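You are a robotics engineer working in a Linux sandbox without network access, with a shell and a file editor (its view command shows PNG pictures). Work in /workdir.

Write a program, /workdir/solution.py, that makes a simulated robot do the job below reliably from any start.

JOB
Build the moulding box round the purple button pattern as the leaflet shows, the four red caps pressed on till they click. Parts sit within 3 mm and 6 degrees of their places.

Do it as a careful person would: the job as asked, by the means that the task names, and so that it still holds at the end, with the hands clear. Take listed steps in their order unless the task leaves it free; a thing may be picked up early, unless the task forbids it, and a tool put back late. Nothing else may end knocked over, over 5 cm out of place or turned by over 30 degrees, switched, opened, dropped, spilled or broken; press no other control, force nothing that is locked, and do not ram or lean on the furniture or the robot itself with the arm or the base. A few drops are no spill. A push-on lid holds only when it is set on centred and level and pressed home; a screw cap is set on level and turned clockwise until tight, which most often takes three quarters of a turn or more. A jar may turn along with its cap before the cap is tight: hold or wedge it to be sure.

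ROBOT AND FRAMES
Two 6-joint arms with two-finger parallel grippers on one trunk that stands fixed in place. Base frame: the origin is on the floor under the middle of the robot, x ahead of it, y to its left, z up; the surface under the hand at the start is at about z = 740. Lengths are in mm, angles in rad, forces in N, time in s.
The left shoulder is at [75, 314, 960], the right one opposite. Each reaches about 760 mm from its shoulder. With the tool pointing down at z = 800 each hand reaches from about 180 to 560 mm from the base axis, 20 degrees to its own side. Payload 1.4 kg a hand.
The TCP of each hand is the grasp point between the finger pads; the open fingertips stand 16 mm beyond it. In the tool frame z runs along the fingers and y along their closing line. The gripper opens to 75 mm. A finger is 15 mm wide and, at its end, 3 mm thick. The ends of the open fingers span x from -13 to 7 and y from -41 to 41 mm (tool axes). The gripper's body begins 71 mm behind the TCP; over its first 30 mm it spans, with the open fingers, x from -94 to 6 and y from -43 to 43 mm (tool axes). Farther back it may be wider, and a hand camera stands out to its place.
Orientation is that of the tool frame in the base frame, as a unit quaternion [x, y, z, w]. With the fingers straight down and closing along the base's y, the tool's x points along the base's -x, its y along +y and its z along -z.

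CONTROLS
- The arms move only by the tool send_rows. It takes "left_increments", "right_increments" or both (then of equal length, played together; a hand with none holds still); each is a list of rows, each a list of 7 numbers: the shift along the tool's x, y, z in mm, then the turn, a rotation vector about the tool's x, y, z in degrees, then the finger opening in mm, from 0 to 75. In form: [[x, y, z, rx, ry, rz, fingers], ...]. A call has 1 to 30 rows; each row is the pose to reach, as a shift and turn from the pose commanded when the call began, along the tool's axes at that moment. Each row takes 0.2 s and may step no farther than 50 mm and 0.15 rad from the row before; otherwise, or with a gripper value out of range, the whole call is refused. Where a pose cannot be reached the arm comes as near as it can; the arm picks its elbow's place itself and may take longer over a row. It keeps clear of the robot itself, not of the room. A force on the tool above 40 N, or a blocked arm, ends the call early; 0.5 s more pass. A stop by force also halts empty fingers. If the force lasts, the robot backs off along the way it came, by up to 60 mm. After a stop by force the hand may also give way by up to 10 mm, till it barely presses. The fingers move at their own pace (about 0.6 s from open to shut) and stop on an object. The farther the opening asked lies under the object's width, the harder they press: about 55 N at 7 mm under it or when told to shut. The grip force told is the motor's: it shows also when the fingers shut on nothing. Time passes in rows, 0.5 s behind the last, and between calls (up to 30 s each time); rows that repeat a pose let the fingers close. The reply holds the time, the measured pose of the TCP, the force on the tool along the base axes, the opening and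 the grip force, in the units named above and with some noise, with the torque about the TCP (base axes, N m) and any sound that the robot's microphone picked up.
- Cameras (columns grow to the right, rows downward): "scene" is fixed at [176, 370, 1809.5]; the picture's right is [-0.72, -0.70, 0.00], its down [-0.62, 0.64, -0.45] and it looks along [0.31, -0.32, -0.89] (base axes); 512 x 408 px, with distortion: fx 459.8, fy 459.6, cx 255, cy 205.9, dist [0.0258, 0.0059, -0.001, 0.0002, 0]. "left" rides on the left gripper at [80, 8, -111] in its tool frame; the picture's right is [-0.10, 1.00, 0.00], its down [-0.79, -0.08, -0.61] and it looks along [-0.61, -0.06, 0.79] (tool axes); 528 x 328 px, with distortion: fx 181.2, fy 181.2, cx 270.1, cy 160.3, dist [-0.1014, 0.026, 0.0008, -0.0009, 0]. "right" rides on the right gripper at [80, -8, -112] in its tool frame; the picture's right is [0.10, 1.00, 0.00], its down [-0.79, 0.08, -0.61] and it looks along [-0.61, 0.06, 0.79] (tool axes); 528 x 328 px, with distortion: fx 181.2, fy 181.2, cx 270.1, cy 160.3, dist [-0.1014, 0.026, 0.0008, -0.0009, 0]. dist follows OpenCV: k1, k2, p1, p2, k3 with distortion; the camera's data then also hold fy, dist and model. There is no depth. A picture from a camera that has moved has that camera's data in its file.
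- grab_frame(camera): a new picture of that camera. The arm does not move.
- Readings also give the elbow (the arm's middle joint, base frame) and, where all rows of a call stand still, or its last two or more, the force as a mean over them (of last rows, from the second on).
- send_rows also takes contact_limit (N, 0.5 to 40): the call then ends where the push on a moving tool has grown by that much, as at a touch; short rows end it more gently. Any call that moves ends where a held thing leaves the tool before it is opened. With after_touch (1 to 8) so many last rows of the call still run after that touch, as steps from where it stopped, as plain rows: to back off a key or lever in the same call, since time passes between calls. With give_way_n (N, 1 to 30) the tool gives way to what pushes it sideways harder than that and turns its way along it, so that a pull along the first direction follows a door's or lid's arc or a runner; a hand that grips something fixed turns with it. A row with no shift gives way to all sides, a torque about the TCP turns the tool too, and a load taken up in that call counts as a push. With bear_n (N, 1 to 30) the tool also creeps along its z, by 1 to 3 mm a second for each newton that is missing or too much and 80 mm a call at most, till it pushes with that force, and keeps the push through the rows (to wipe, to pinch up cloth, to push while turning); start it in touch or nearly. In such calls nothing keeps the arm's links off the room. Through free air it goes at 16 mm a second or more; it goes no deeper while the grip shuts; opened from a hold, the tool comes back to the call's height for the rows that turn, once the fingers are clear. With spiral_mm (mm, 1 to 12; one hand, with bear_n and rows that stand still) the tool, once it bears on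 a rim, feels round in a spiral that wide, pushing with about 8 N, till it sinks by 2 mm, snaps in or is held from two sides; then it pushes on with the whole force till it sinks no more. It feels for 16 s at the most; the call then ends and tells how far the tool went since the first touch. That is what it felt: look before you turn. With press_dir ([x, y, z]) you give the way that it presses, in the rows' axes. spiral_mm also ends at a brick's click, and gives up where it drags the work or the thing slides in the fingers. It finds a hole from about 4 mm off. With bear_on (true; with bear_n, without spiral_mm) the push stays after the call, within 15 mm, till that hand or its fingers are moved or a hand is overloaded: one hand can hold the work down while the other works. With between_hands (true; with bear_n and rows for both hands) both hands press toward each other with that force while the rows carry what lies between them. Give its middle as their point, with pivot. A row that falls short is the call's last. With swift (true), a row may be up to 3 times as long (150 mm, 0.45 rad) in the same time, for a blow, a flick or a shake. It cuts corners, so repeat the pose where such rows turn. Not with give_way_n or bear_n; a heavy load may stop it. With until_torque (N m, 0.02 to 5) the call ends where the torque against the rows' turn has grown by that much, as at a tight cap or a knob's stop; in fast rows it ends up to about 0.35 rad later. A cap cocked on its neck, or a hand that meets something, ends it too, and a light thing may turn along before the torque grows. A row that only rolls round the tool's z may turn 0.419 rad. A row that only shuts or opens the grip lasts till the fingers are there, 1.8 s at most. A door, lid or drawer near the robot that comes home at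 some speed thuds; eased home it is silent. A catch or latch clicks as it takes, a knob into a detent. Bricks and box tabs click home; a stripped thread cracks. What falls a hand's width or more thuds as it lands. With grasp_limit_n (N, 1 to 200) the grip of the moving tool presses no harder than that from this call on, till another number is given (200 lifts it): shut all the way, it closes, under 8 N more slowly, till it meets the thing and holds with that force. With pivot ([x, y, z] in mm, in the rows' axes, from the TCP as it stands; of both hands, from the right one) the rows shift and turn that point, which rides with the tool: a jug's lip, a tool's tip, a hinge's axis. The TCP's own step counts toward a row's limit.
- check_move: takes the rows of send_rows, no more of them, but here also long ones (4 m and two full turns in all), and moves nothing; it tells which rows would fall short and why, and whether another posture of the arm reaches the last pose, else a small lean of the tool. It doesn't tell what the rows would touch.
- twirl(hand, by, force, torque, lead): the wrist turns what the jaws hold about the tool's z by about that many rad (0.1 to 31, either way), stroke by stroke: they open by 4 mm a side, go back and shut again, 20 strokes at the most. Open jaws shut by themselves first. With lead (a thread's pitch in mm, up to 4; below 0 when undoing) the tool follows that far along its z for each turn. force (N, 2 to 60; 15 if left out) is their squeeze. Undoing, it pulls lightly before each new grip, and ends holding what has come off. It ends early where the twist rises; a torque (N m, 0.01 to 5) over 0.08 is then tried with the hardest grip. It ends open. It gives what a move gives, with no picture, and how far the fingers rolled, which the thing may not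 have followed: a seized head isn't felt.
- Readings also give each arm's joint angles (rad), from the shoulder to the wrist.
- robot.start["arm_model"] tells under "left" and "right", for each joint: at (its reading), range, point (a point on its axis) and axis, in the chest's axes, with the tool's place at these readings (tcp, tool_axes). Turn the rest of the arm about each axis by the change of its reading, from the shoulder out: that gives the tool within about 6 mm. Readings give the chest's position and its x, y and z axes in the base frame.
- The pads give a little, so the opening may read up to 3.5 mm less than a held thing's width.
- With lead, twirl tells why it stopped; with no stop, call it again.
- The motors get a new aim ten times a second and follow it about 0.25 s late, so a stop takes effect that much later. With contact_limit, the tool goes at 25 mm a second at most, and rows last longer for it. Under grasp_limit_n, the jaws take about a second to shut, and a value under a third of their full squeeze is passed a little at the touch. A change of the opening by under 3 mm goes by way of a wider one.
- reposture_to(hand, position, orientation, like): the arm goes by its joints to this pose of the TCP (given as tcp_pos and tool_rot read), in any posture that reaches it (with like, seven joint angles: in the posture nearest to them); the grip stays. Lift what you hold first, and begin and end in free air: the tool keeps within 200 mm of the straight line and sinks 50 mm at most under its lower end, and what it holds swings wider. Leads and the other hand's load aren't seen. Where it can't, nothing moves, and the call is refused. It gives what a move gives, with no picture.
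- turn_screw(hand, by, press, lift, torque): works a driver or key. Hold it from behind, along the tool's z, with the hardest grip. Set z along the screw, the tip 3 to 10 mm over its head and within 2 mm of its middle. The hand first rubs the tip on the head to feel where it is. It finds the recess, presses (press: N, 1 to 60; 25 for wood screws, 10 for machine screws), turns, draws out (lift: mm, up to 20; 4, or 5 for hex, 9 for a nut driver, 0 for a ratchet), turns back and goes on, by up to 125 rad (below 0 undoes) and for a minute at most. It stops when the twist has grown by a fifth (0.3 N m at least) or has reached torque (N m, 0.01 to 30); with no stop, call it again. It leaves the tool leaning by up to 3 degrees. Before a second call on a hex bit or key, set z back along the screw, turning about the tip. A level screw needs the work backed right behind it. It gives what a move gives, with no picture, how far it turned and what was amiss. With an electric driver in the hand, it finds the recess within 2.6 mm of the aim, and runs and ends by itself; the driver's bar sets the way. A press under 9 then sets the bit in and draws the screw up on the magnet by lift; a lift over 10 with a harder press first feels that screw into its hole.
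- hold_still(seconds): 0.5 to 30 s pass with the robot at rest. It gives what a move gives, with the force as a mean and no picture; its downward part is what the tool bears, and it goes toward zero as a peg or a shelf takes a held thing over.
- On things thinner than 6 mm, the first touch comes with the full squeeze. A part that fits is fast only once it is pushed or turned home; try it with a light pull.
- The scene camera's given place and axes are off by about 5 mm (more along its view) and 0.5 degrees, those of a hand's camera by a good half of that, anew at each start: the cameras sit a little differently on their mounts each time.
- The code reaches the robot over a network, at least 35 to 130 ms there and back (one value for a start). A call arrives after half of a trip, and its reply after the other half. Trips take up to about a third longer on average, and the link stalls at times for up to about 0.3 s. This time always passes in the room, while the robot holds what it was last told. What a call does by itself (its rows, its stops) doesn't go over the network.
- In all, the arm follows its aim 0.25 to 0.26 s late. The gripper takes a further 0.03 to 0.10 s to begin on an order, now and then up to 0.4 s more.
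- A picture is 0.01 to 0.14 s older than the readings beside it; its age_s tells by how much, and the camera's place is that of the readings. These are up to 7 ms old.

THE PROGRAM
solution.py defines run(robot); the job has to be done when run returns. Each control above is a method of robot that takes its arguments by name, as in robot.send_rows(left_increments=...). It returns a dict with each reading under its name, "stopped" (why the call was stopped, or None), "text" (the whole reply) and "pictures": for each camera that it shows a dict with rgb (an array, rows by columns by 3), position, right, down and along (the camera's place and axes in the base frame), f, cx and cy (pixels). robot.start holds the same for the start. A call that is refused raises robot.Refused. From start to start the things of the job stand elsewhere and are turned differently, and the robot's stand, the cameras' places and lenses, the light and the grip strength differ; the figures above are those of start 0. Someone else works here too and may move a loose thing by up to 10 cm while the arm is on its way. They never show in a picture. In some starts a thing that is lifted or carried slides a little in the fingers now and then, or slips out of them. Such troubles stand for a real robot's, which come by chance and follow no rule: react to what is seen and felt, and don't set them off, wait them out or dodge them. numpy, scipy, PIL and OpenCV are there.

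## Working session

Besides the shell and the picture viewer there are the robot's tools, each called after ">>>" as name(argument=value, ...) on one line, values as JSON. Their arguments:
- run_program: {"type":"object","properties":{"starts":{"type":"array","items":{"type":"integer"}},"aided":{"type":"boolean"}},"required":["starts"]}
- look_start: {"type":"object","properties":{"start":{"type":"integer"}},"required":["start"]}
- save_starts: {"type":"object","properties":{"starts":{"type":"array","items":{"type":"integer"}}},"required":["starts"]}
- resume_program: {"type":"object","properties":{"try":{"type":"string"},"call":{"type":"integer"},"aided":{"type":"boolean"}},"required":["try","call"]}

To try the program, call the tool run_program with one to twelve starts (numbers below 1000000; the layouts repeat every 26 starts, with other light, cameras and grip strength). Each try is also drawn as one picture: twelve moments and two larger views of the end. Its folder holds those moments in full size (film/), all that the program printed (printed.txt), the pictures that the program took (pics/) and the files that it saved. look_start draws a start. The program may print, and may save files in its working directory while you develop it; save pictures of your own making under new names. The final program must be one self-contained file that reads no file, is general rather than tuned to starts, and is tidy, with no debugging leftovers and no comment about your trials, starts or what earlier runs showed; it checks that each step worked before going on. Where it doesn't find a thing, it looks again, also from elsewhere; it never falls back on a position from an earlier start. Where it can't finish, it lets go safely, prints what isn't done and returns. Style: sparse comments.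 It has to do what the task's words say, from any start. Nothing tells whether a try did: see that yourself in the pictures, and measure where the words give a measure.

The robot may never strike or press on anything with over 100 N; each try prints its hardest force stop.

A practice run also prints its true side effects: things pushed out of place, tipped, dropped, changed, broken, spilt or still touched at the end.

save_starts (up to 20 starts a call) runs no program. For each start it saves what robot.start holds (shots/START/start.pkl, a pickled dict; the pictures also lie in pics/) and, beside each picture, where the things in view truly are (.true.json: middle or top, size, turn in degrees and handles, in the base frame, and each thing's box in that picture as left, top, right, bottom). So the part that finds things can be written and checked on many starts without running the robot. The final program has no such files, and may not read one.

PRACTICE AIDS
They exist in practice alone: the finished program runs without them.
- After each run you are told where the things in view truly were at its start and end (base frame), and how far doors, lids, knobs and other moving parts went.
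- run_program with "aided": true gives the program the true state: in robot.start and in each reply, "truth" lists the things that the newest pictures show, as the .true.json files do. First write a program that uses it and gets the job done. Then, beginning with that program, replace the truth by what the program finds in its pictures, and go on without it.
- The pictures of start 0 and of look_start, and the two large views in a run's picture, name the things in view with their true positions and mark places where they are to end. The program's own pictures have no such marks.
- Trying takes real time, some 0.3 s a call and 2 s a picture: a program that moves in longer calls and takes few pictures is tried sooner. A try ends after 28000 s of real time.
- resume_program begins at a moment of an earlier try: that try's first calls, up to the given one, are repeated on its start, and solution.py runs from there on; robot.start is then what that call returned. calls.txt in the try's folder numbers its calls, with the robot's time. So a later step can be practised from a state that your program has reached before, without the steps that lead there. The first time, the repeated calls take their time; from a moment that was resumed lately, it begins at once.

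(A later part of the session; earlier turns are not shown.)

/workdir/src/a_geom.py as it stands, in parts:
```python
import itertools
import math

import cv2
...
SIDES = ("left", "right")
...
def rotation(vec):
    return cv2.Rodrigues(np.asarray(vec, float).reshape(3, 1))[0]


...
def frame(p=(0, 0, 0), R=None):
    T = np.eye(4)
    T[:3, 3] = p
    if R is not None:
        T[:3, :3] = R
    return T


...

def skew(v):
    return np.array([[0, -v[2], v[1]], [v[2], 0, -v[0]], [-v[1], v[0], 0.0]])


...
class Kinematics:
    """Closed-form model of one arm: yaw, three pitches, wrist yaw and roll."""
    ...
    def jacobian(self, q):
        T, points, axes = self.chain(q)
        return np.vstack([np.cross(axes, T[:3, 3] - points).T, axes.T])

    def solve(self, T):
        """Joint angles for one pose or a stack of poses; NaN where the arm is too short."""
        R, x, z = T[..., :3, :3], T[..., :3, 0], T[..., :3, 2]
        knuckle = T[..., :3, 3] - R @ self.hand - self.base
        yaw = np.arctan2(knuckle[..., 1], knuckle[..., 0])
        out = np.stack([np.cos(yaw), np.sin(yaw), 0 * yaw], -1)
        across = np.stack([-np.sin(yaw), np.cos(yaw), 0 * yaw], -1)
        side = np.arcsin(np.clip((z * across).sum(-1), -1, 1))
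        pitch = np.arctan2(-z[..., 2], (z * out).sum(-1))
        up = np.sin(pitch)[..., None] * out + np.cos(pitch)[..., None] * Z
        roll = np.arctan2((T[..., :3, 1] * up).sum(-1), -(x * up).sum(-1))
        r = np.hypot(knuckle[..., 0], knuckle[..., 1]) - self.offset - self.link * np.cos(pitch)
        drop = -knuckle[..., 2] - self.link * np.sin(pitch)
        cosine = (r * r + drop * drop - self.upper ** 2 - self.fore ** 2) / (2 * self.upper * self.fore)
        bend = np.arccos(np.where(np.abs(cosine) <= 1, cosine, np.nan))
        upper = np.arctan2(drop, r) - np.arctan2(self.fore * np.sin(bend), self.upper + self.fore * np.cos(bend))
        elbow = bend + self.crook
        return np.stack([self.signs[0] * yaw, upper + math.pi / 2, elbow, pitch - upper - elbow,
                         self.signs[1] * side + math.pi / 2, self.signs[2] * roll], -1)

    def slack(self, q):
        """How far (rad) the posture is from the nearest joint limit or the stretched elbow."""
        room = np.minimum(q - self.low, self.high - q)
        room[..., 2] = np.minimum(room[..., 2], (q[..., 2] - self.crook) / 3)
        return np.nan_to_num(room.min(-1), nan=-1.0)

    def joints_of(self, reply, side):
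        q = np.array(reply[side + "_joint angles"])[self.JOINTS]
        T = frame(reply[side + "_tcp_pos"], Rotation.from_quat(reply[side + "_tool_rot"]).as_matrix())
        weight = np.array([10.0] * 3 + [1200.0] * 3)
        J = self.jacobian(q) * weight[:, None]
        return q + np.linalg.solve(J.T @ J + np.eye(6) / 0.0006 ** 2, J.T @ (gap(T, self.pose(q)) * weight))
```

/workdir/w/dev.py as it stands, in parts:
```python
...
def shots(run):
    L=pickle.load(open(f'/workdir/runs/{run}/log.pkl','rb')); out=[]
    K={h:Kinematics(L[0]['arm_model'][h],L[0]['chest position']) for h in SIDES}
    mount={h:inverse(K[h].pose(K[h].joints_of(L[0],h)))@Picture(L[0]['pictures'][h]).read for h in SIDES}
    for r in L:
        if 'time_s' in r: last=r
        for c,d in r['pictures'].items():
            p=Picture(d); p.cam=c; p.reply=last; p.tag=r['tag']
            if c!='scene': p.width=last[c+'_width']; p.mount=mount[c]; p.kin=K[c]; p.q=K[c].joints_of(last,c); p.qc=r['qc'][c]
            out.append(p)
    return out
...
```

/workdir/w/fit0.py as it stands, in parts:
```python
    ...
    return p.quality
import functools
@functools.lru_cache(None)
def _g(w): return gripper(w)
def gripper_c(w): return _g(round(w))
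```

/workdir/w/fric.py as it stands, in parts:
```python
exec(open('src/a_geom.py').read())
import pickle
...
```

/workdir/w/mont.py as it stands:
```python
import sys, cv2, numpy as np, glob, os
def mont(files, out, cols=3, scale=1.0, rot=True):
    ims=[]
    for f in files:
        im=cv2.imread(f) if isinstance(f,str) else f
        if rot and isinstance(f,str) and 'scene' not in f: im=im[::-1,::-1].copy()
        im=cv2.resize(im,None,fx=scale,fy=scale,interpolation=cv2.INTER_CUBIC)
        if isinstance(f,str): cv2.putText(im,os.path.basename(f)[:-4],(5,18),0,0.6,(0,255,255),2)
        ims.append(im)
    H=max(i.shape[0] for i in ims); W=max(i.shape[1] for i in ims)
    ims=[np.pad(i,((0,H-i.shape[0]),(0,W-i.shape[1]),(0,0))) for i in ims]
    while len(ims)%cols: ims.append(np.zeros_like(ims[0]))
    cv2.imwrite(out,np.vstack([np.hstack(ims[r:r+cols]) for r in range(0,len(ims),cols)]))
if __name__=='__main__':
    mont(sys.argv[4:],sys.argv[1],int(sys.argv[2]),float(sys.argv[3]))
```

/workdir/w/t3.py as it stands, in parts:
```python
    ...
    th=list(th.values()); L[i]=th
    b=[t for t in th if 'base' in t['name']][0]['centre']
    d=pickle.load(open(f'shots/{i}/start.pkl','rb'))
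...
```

View /workdir/w/a.png

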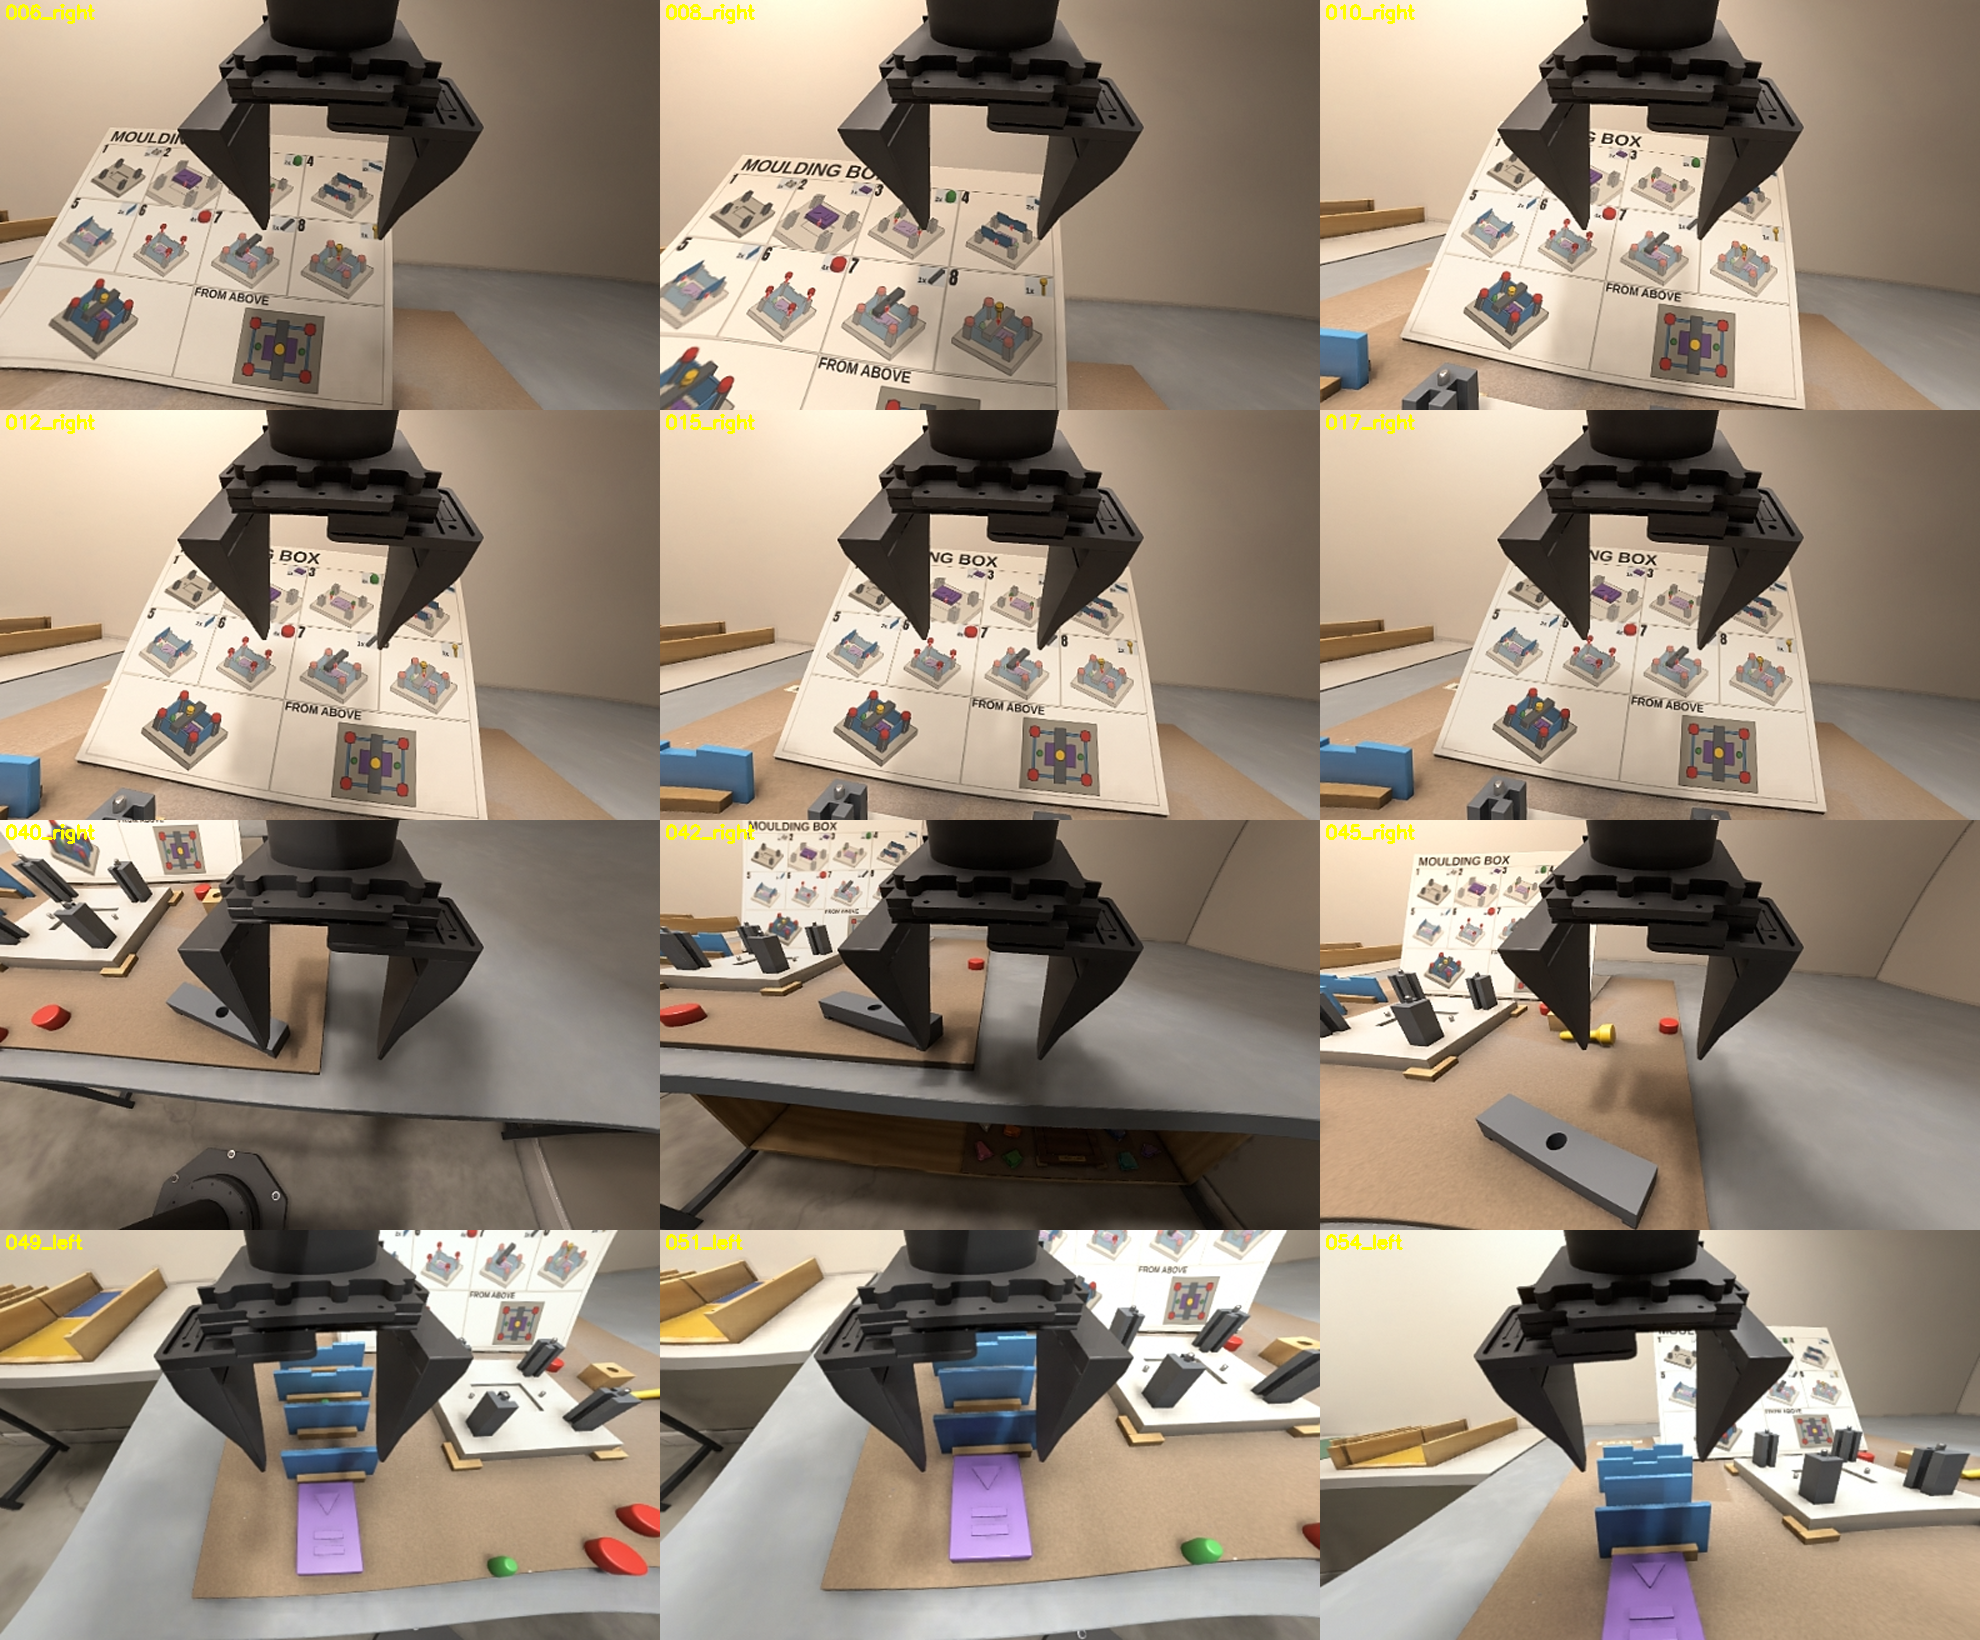

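```bash
cd /workdir && sed -i "s/b=\[t for t in th if 'base' in t\['name'\]\]\[0\]\['centre'\]/b=np.array([t for t in th if 'board' in t['name']][0]['centre'])-[65,0,0]/" w/t3.py && python3 w/t3.py | sed 's/\[ 60. 300. 960.\]//' | tail -n +6
```

```text
Traceback (most recent call last):
  File "/workdir/w/t3.py", line 9, in <module>
    b=np.array([t for t in th if 'board' in t['name']][0]['centre'])-[65,0,0]
               ~~~~~~~~~~~~~~~~~~~~~~~~~~~~~~~~~~~~~~~^^^
IndexError: list index out of range
```

```bash
cd /workdir && python3 - <<'E'
s=open('w/t3.py').read()
s=s.replace("b=np.array([t for t in th if 'board' in t['name']][0]['centre'])-[65,0,0]","b=np.array(min([t['centre'] for t in th if 'notched' in t['name']]))-[30,245,0]")
open('w/t3.py','w').write(s)
E
python3 w/t3.py | sed 's/\[ 60. 300. 960.\]//' | tail -n +6
```

```text
5 [565. -20.]  con(-111,326) con(-109,122) bri(64,-267,y143) pat(-153,22,y-170) cap(-8,-140) cap(-67,-173) cap(-162,-75) cap(-177,-133) pin(97,-164)
6 [615.  80.]  con(-176,28) con(-73,-281) bri(-69,-368,t4,y152) pat(-152,207,y-3) cap(-209,-26,t26) cap(-180,-355) cap(41,-377,t30) cap(-132,27) pin(9,-304)
7 [515.  30.]  con(-130,-166) con(-210,144,t65) bri(82,-369,t5,y-122) pat(-172,71,y135) cap(-130,-244) cap(11,-152) cap(-52,-379,t26) cap(-212,-134,t22) pin(144,-283)
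8 [565. 130.]  con(-159,150) con(-45,-361) bri(46,-335,t3,y165) pat(-152,57,y-105) cap(-125,-164) cap(-113,-230) cap(-39,-232) cap(84,-146) pin(-82,-283)
9 [565. -20.]  con(15,145) con(-103,-336) bri(93,-337,t3,y-175) pat(-154,-274,y154) cap(5,-232) cap(-56,-362) cap(-4,-181) cap(10,-333) pin(86,-171)
10 [515. 130.]  con(-116,-46) con(-191,77) bri(114,-342,y106) pat(-179,155,y-177) cap(-209,32,t27) cap(-207,-61,t30) cap(-17,-136) cap(-49,-234) pin(-153,-175)
11 [465. -20.]  con(-212,-127) con(-9,-195) bri(33,-319,t3,y6) lea(229,0) pat(-150,0,y-90) cap(98,-168) cap(-75,-349) cap(-167,-138) cap(104,-309) pin(-121,-364)
12 [565.  80.]  con(-112,-139) con(-85,-267) bri(131,-324,t3,y7) pat(-158,7,y61) cap(-189,-139) cap(17,-404) cap(98,-154) cap(-9,-306) pin(-191,-224,t78)
13 [515. -70.]  con(-217,-8) con(-68,-143) bri(106,-322,y150) pat(-150,127,y-73) cap(-196,-104) cap(-38,-273) cap(-34,-217) cap(-151,-365) pin(22,-161)
14 [515. -70.]  con(-109,316) con(-115,-138) bri(90,-317,t3,y178) lea(229,0) pat(-170,116,y-148) cap(-205,-82,t39) cap(-193,-238) cap(-116,-177) cap(-116,-376,t32) pin(-186,-320)
15 [465.  30.]  con(-152,9) con(-58,135) bri(-170,-113,y155) pat(-179,158,y-63) cap(-52,-146) cap(3,-316) cap(-24,-264) cap(16,-376,t34) pin(55,-321)
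16 [565.  80.]  con(-163,258) con(-197,205) bri(82,-260,y75) pat(-180,-36,y-80) cap(-126,-291) cap(44,-404) cap(-20,-211) cap(-121,54) pin(-129,-359)
17 [565.  80.]  con(56,125) con(-142,17) bri(-43,-254,y91) pat(-153,185,y-83) cap(-158,-240) cap(9,-366) cap(42,-137) cap(80,-243) pin(-192,-121)
18 [615. -70.]  con(-103,315) con(-111,7) bri(88,-391,t4,y21) pat(-163,225,y17) cap(-64,-308) cap(-78,-142) cap(87,-248) cap(-206,-175,t32) pin(-123,-240)
19 [565.  80.]  con(-57,223) bri(123,-331,t3,y157) pat(-145,-85,y-148) cap(-19,-249) cap(-59,-139) cap(-104,-343) cap(-208,-220,t28) pin(102,-173)
20 [515. -20.]  con(-154,315) con(103,-232) bri(118,-311,y117) pat(-169,86,y-63) cap(76,-164) cap(-210,-138,t25) cap(-209,-220,t26) cap(-81,-133) pin(-49,-367)
21 [565.  80.]  con(-182,167) con(0,143) bri(-39,-364,t4,y-173) pat(-153,-283,y-78) cap(83,-272) cap(25,-379,t27) cap(-209,93,t27) cap(-28,-212) pin(-116,-360)
22 [565. 130.]  con(57,245) con(-140,-417,t90) bri(-1,-198,y163) pat(-151,143,y-8) cap(-102,-225) cap(105,-337) cap(-149,-132) cap(-109,-325) pin(-189,-324)
23 [565. -20.]  con(-60,239) con(12,-132) bri(-64,-293,y-106) pat(-180,-12,y-135) cap(-6,-174) cap(43,-360) cap(-102,-183) cap(-150,-403) pin(-114,-131)
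24 [565. -20.]  con(-135,204) con(4,-200) bri(54,-384,t4,y-13) pat(-149,48,y52) cap(-30,-267) cap(-59,-346) cap(-37,-218) cap(-129,-276) pin(-154,-76)
25 [565. -20.]  con(-121,-162) con(-9,143) bri(138,-324,t3,y-172) pat(-160,156,y-15) cap(-51,-351) cap(64,-244) cap(71,-367) cap(-122,-247) pin(-175,-283)Traceback (most recent call last):
  File "/workdir/w/t3.py", line 16, in <module>
    for p in shots(run):
             ~~~~~^^^^^
  File "<string>", line 13, in shots
KeyError: 'qc'
```

```bash
cd /workdir && sed -i "s/p.qc=r\['qc'\]\[c\]/p.qc=r.get('qc',{}).get(c)/" w/dev.py && python3 w/t3.py >/dev/null && python3 - <<'E'
import cv2,sys
sys.path.insert(0,'w')
from mont import mont
a=cv2.imread('w/a.png'); P='runs/004_start0/pics/'
def crop(f,x,y,h,s):
    im=cv2.imread(P+f)[::-1,::-1]; return cv2.resize(im[max(y-h,0):y+h,max(x-int(h*1.5),0):x+int(h*1.5)],(600,400),interpolation=cv2.INTER_CUBIC)
b=[crop('045_right.png',200,268,58,4),crop('042_right.png',180,165,45,4),crop('051_left.png',264,225,50,4)]
import numpy as np
cv2.imwrite('w/a.png',np.vstack([a,np.hstack(b)]))
E
```

```text
(no output)
```

View /workdir/w/a.png

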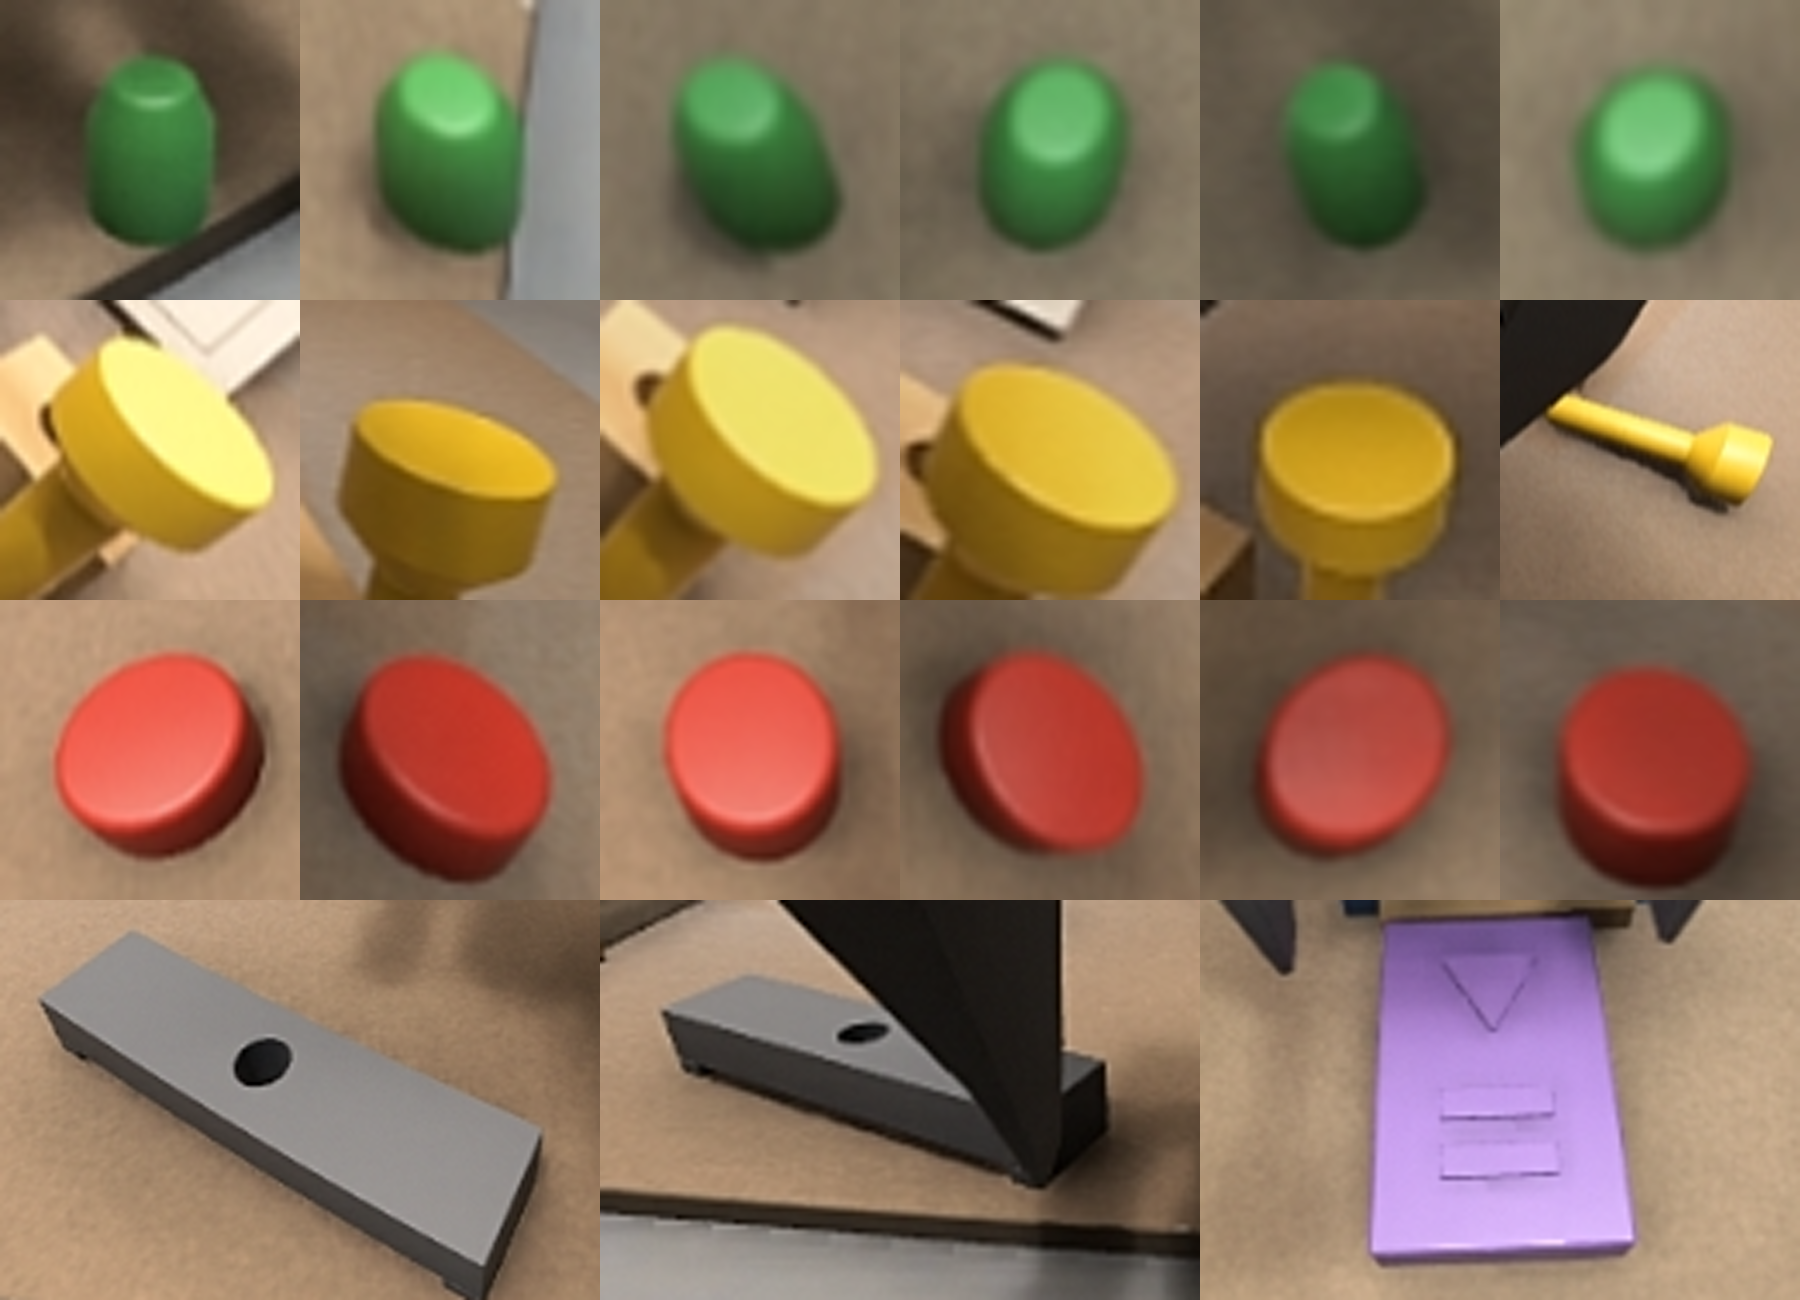

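```bash
cd /workdir && cat > w/t4.py <<'E'
exec(open('w/dev.py').read())
for run in ('005_start0','005_start3','005_start11'):
    L=pickle.load(open(f'runs/{run}/log.pkl','rb'))
    for h in SIDES:
        K=Kinematics(L[0]['arm_model'][h],L[0]['chest position']); E=[];T=[];Q=[];S=[]; prev=None
        for r in L:
            if 'time_s' not in r: continue
            q=K.joints_of(r,h)
            if prev is not None and np.abs(r['qc'][h]-prev).max()>0.01:
                J=K.jacobian(q); J[:3]/=1000
                E.append(r['qc'][h]-q); T.append(J.T@np.r_[r[h+'_contact_force'],r[h+'_ft_torque']]); Q.append(q); S.append(r['qc'][h]-prev)
            prev=r['qc'][h]
        E,T,Q,S=map(np.array,(E,T,Q,S))
        A=np.c_[E,np.ones(len(E))]; c=np.linalg.lstsq(A,T,rcond=None)[0]
        print(run,h,'k',np.diag(c),'res',(T-A@c).std(0),'const',c[-1])
        for sg in (1,-1):
            print('    ',sg,' '.join('%6.1f+-%3.1f'%(1e3*E[S[:,j]*sg>0.09,j].mean(),1e3*E[S[:,j]*sg>0.09,j].std()) for j in range(6)))
print(c); print(K.low,K.high)
E
python3 w/t4.py; cat src/ex3.py src/ex4.py; sed -n 1,12p runs/007_start0/calls.txt | cut -c1-200
```

```text
005_start0 left k [-62.12  23.   -27.59  17.05  -8.1   -8.72] res [0.43 0.66 0.94 0.73 0.18 0.24] const [ 0.03  0.64  0.81  0.78 -0.01 -0.03]
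     1    4.2+-1.8   25.5+-6.5   18.7+-4.5   15.1+-9.4   13.7+-0.0   13.7+-2.4
     -1   -5.8+-2.5  -32.1+-6.2  -19.2+-14.6  -20.1+-5.3    nan+-nan  -13.6+-3.6
005_start0 right k [-44.32   3.13 -46.28   5.56  -5.09  -1.3 ] res [0.32 0.61 0.83 0.62 0.18 0.26] const [ 0.09  0.52  0.63  0.64 -0.03 -0.15]
     1    4.8+-3.1   26.9+-7.5   17.8+-6.5   20.6+-11.9   17.5+-0.7   13.5+-3.4
     -1   -5.3+-3.6  -36.0+-7.4  -19.2+-14.9  -24.8+-5.7  -21.4+-0.0  -16.4+-3.4
005_start3 left k [-64.37  27.71 -42.47  -2.47 -11.23  -6.57] res [0.46 0.84 1.07 0.87 0.2  0.3 ] const [-0.07  0.81  0.92  0.97  0.02  0.02]
     1    2.8+-2.3   26.5+-4.6   19.7+-6.6   21.5+-7.6   12.8+-0.0   17.2+-4.0
     -1   -6.1+-2.4  -37.1+-6.7  -19.2+-9.1  -24.8+-4.9    nan+-nan  -19.5+-4.0
005_start3 right k [-57.63  12.64 -62.56  -5.33  -4.65  -6.69] res [0.38 0.7  0.92 0.74 0.16 0.27] const [ 0.05  0.28  0.08  0.25 -0.03 -0.07]
     1    5.9+-2.0   26.8+-4.4   15.4+-4.0   21.9+-5.7   13.2+-0.0   15.8+-2.9
     -1   -4.8+-2.5  -29.6+-4.1  -25.4+-7.5  -23.2+-5.0  -16.0+-0.0  -16.3+-3.6
005_start11 left k [-71.03  15.11 -60.99 -13.72  -9.06  -7.4 ] res [0.38 0.53 0.71 0.55 0.19 0.24] const [ 0.    0.49  0.59  0.56 -0.01  0.01]
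     1    5.8+-2.5   24.8+-3.8   18.8+-4.8   22.6+-4.5   12.7+-0.8   14.9+-2.4
     -1   -6.9+-1.9  -31.7+-6.3  -20.7+-7.2  -25.5+-4.6    nan+-nan  -17.4+-5.0
005_start11 right k [-38.37  -6.38 -82.63   0.66  -5.41  -9.95] res [0.39 0.46 0.85 0.56 0.17 0.25] const [ 0.15  0.29  0.23  0.29 -0.05 -0.07]
     1    5.0+-2.8   24.2+-6.8   16.6+-4.0   19.5+-5.2   16.4+-3.3   12.7+-2.9
     -1   -3.7+-2.9  -28.2+-5.0  -21.6+-9.2  -23.2+-4.2  -13.2+-0.0  -16.3+-4.2
[[-38.37  14.95  28.38  14.96   8.99  -6.76]
 [ -3.71  -6.38  46.07  47.59   2.43  -0.95]
 [  0.68 -53.1  -82.63 -46.3    1.22  -2.26]
 [  3.74   2.96   4.54   0.66  -1.13  -2.44]
 [  9.97   9.03  10.77  11.89  -5.41  -7.59]
 [  9.66   6.12  13.54  10.33   1.96  -9.95]
 [  0.15   0.29   0.23   0.29  -0.05  -0.07]]
[-2.58 -1.54  0.03 -1.54  0.03 -2.06] [3.02 2.06 3.05 1.54 3.11 2.06]
def run(robot):
    np.set_printoptions(precision=2, suppress=True, linewidth=200)
    E = Ex(robot)
    try:
        h = 'right'
        p = np.array([500, -250, 880.]); E.go(h, p, tool_down(E.az(h, p), 20), w=0)
        q0 = E.qc[h].copy(); st = np.array([0.7, 2.5, 2, 2, 1.5, 1.5]) / 1000
        for k in list(range(0, 30)) + list(range(30, -30, -1)) + list(range(-30, 15)):
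            E.goq(h, q0 + st * k, tag='ramp', quiet=True)
        for k in range(6):
            E.rec('still', robot.hold_still(seconds=2))
        p = np.array([450, -300, 790.]); E.go(h, p, tool_down(E.az(h, p), 10), w=0, tag='pre')
        r = E.go(h, p - [0, 0, 50], tool_down(E.az(h, p), 10), step=3, line=True, contact_limit=8, tag='touch')
        open('t.txt', 'a').write(r['text'] + '\n\n')
        for k in range(3):
            r = robot.send_rows(right_increments=[[0, 0, 0, 0, 0, 0, 0]] * 2); E.rec('after', r)
        r = robot.send_rows(right_increments=[[0, 0, 0, 0, 0, 0, 0]] * 10, bear_n=10); E.rec('bear', r)
        open('t.txt', 'a').write(r['text'] + '\n\n')
        r = robot.send_rows(right_increments=[[0, 0, 0, 0, 0, 0, 0]] * 2); E.rec('after', r)
        r = robot.send_rows(right_increments=[[0, 0, 0, 0, 0, 0, 0]] * 5, bear_n=10, spiral_mm=4); E.rec('spiral', r)
        open('t.txt', 'a').write(r['text'] + '\n\n')
        r = robot.send_rows(right_increments=[[0, 0, -10 * k, 0, 0, 0, 0] for k in range(1, 6)]); E.rec('up', r)
    finally:
        E.save()
def run(robot):
    E = Ex(robot); rng = np.random.default_rng(0)
    try:
        h = 'right'; K = E.kin[h]
        p = np.array([540, -300, 900.]); E.go(h, p, tool_down(E.az(h, p), 20), w=0, quiet=True)
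        F = np.array([6, 30, 19, 22, 15, 15]) / 1000
        for n in (1, 2):
            for k in range(70):
                q = E.q(h); a = rng.choice([-1, 1], 6) * (F + rng.uniform(-0.004, 0.016, 6))
                E.play(h, [q + a] * n + [q + np.sign(a) * np.maximum(0, np.abs(a) - F) * 0.5], tag=f'pulse{n}'); E.log[-1]['a'] = a; E.log[-1]['q0'] = q
        for n, A in ((12, 0.012), (24, 0.012)):
            for k in range(14):
                q = E.q(h) + rng.uniform(-0.01, 0.01, 6)
                E.play(h, [q + (-1) ** i * (F * 0.8 + (A + 0.3 * F) * (1 - i / n)) for i in range(n)] + [q], tag=f'dither{n}')
    finally:
        E.save()
1 2.8 s send_rows
2 3.8 s send_rows
3 4.8 s send_rows
4 5.9 s send_rows
5 6.9 s send_rows
6 7.9 s send_rows
7 8.9 s send_rows
8 10.0 s send_rows
9 11.0 s send_rows
10 12.0 s send_rows
11 13.1 s send_rows
12 14.2 s send_rows/workdir/w/t4.py:17: RuntimeWarning: Mean of empty slice.
  print('    ',sg,' '.join('%6.1f+-%3.1f'%(1e3*E[S[:,j]*sg>0.09,j].mean(),1e3*E[S[:,j]*sg>0.09,j].std()) for j in range(6)))
numpy/_core/_methods.py:144: RuntimeWarning: invalid value encountered in scalar divide
  ret = ret.dtype.type(ret / rcount)
numpy/_core/_methods.py:222: RuntimeWarning: Degrees of freedom <= 0 for slice
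  ret = _var(a, axis=axis, dtype=dtype, out=out, ddof=ddof,
numpy/_core/_methods.py:180: RuntimeWarning: invalid value encountered in divide
  arrmean = um.true_divide(arrmean, div, out=arrmean,
numpy/_core/_methods.py:214: RuntimeWarning: invalid value encountered in scalar divide
  ret = ret.dtype.type(ret / rcount)
```

```bash
cd /workdir && python3 - <<'E'
s=open('src/a_geom.py').read()
s=s.replace("import itertools\nimport math\n","import functools\nimport itertools\nimport math\n")
s=s.replace('''def skew(v):''','''def pivoted(about, d):
    """The motion that shifts a point by d[:3] and turns all else about it by d[3:]."""
    return frame(about + d[:3], rotation(d[3:])) @ frame(-np.asarray(about))


def spread_of(shift, degrees):
    """Covariance of a nudge from its standard deviations."""
    return np.diag(np.r_[np.ones(3) * shift, np.ones(3) * np.radians(degrees)] ** 2)


def skew(v):''')
s=s.replace('''    def solve(self, T):
        """Joint angles for one pose or a stack of poses; NaN where the arm is too short."""''','''    def solve(self, T, least_bend=0.0):
        """Joint angles for one pose or a stack of poses; the arm stretches toward one too far."""''')
s=s.replace("bend = np.arccos(np.where(np.abs(cosine) <= 1, cosine, np.nan))","bend = np.arccos(np.clip(cosine, -1, math.cos(least_bend)))")
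s=s.replace('''        room[..., 2] = np.minimum(room[..., 2], (q[..., 2] - self.crook) / 3)
        return np.nan_to_num(room.min(-1), nan=-1.0)''','''        room[..., 2] = np.minimum(room[..., 2], (q[..., 2] - self.crook) / 3)
        return room.min(-1)''')
open('src/a_geom.py','w').write(s)
E
python3 - <<'E'
exec(open('/workdir/w/dev.py').read())
d=pickle.load(open('/workdir/shots/0/start.pkl','rb'))
K=Kinematics(d['arm_model']['left'],d['chest position']); print(K.__dict__); print({k:v for k,v in d['pictures']['left'].items() if k!='rgb'}); print(d['text'][:1500]); print(d.keys())
E
cat runs/006_start0/t.txt | cut -c1-900
```

```text
{'low': array([-2.58, -1.54,  0.03, -1.54,  0.03, -2.06]), 'high': array([3.02, 2.06, 3.05, 1.54, 3.11, 2.06]), 'base': array([ 59.9, 300.1, 960.2]), 'offset': np.float64(20.03214574032703), 'upper': np.float64(263.99897181275963), 'fore': 252.25934942441205, 'crook': 0.24023693240324995, 'link': np.float64(74.0280464879404), 'hand': array([ 43.95,   0.  , 166.27]), 'signs': array([-1.,  1., -1.])}
{'position': array([ 150. ,  504. , 1114.8]), 'right': array([0.09, 1.  , 0.01]), 'down': array([ 0.8 , -0.07,  0.6 ]), 'along': array([ 0.6 , -0.04, -0.8 ]), 'f': 181.2, 'cx': 270.1, 'cy': 160.3, 'fy': 181.2, 'dist': array([-0.1 ,  0.03,  0.  , -0.  ,  0.  ]), 'model': 'radial', 'age_s': 0.026}
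time_s: 0.0
left_tcp_pos: [228.4, 498.8, 1001.8]
left_tool_rot: [-0.005, 1.0, 0.005, -0.008]
left_contact_force: [0.9, 0.5, 0.1]
left_ft_torque: [0.06, 0.02, -0.01]
left_width: 75.2
left_finger_force: 0.0
left_joint angles: [-0.742, 0.079, 0.0, 1.662, 1.407, 1.588, -0.731]
left_elbow: [90.9, 323.5, 1224.6]
right_tcp_pos: [318.7, -99.9, 973.2]
right_tool_rot: [-0.009, 1.0, 0.005, 0.007]
right_contact_force: [-0.2, -0.6, -0.2]
right_ft_torque: [0.05, 0.0, 0.01]
right_width: 74.8
right_finger_force: 0.0
right_joint angles: [0.586, 0.335, 0.0, 1.456, 1.333, 1.569, 0.567]
right_elbow: [148.8, -240.8, 1207.1]
chest position: [-0.1, 0.1, 960.2]
chest axes: [[1.0, 0.0004, 0.0], [-0.0004, 1.0, 0.0], [0.0, 0.0, 1.0]]
dict_keys(['stopped', 'text', 'time_s', 'left_tcp_pos', 'left_tool_rot', 'left_contact_force', 'left_ft_torque', 'left_width', 'left_finger_force', 'left_joint angles', 'left_elbow', 'right_tcp_pos', 'right_tool_rot', 'right_contact_force', 'right_ft_torque', 'right_width', 'right_finger_force', 'right_joint angles', 'right_elbow', 'chest position', 'chest axes', 'pictures', 'arm_model'])
time_s: 136.5
left_tcp_pos: [228.3, 498.7, 1001.8]
left_tool_rot: [-0.005, 1.0, 0.005, -0.008]
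left_contact_force: [0.6, 0.2, -0.3]
left_ft_torque: [-0.02, 0.02, 0.0]
left_width: 75.2
left_finger_force: 0.0
left_joint angles: [-0.744, 0.077, 0.0, 1.662, 1.407, 1.588, -0.731]
left_elbow: [90.9, 323.5, 1224.6]
right_tcp_pos: [454.4, -298.9, 766.9]
right_tool_rot: [-0.001, 0.995, -0.002, 0.098]
right_contact_force: [-0.7, 0.5, 1.8]
right_ft_torque: [-0.09, -0.04, -0.01]
right_width: 0.1
right_finger_force: 42.0
right_joint angles: [0.005, 0.696, 0.0, 1.759, 0.492, 1.576, 0.002]
right_elbow: [246.9, -297.8, 1160.7]
right joints allow a turn about the tool's z of: [2.094, -2.094]
chest position: [-0.2, 0.2, 960.2]
chest axes: [[1.0, 0.0, 0.0001], [0.0, 1.0, -0.0001], [-0.0001, 0.0001, 1.0]]
stopped in row 17 (right hand): the force on the tool changed by as much as was asked; the commanded pose now lies on the row's line, as far along as the tool got

time_s: 142.1
left_tcp_pos: [228.3, 498.7, 1001.8]
left_tool_rot: [-0.005, 1.0, 0.005, -0.008]
left_contact_force: [0.5, 0.3, -0.3]
left_mean force: [0.22, -0.18, 0.01]
left_ft_torque: [0.01, 0.02, -0.01]
left_width: 75.2
left_finger_force: 0.1
left_joint angles: [-0.744, 0.077, 0.0, 1.662, 1.407, 1.588, -0.731]
left_elbow: [90.9, 323.5, 1224.6]
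right_tcp_pos: [454.5, -298.9, 764.6]
right_tool_rot: [-0.001, 0.996, -0.003, 0.094]
right_contact_force: [-9.6, 0.9, 12.2]
right_mean force: [-7.79, 0.27, 8.81]
right_ft_torque: [-0.02, 0.08, -0.05]
right_width: 0.1
right_finger_force: 42.4
right_joint angles: [0.005, 0.707, 0.0, 1.751, 0.497, 1.576, 0.002]
right_elbow: [251.8, -301.1, 1159.6]
right joints allow a turn about the tool's z of: [2.094, -2.094]
chest position: [-0.3, 0.2, 960.2]
chest axes: [[1.0, 0.0, 0.0002], [0.0, 1.0, -0.0001], [-0.0002, 0.0001, 1.0]]

time_s: 160.0
left_tcp_pos: [228.3, 498.7, 1001.8]
left_tool_rot: [-0.005, 1.0, 0.005, -0.008]
left_contact_force: [0.7, -0.2, -0.1]
left_mean force: [0.0, 0.06, 0.0]
left_ft_torque: [-0.03, 0.02, 0.02]
left_width: 75.2
left_finger_force: 0.0
left_joint angles: [-0.744, 0.077, 0.0, 1.662, 1.407, 1.588, -0.731]
left_elbow: [90.9, 323.5, 1224.6]
right_tcp_pos: [454.9, -300.2, 764.9]
right_tool_rot: [-0.002, 0.996, 0.001, 0.093]
right_contact_force: [2.4, 2.0, 12.4]
right_mean force: [-3.0, 0.44, 12.33]
right_ft_torque: [-0.08, 0.29, 0.01]
right_width: 0.1
right_finger_force: 42.4
right_joint angles: [0.0, 0.707, 0.0, 1.747, 0.499, 1.569, -0.005]
right_elbow: [251.0, -300.1, 1160.0]
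right joints allow a turn about the tool's z of: [2.094, -2.094]
the right tool went since the first touch: [0.1, -0.2, 0.0]
chest position: [-0.3, 0.2, 960.2]
chest axes: [[1.0, 0.0, 0.0002], [0.0, 1.0, -0.0002], [-0.0002, 0.0002, 1.0]]
```

```bash
cd /workdir && python3 - <<'E'
import cv2,sys,glob
sys.path.insert(0,'w')
from mont import mont
print(sorted(glob.glob('runs/005_start0/film/*'))[:20])
f=sorted(glob.glob('runs/005_start0/film/*')); 
mont([cv2.imread(x) for x in (f[2],f[4],f[8],f[10])],'w/a.png',2,1.3)
E
```

```text
['runs/005_start0/film/00_0s.png', 'runs/005_start0/film/01_18s.png', 'runs/005_start0/film/02_39s.png', 'runs/005_start0/film/03_66s.png', 'runs/005_start0/film/04_85s.png', 'runs/005_start0/film/05_105s.png', 'runs/005_start0/film/06_126s.png', 'runs/005_start0/film/07_154s.png', 'runs/005_start0/film/08_185s.png', 'runs/005_start0/film/09_232s.png', 'runs/005_start0/film/10_276s.png', 'runs/005_start0/film/11_311s.png']
```

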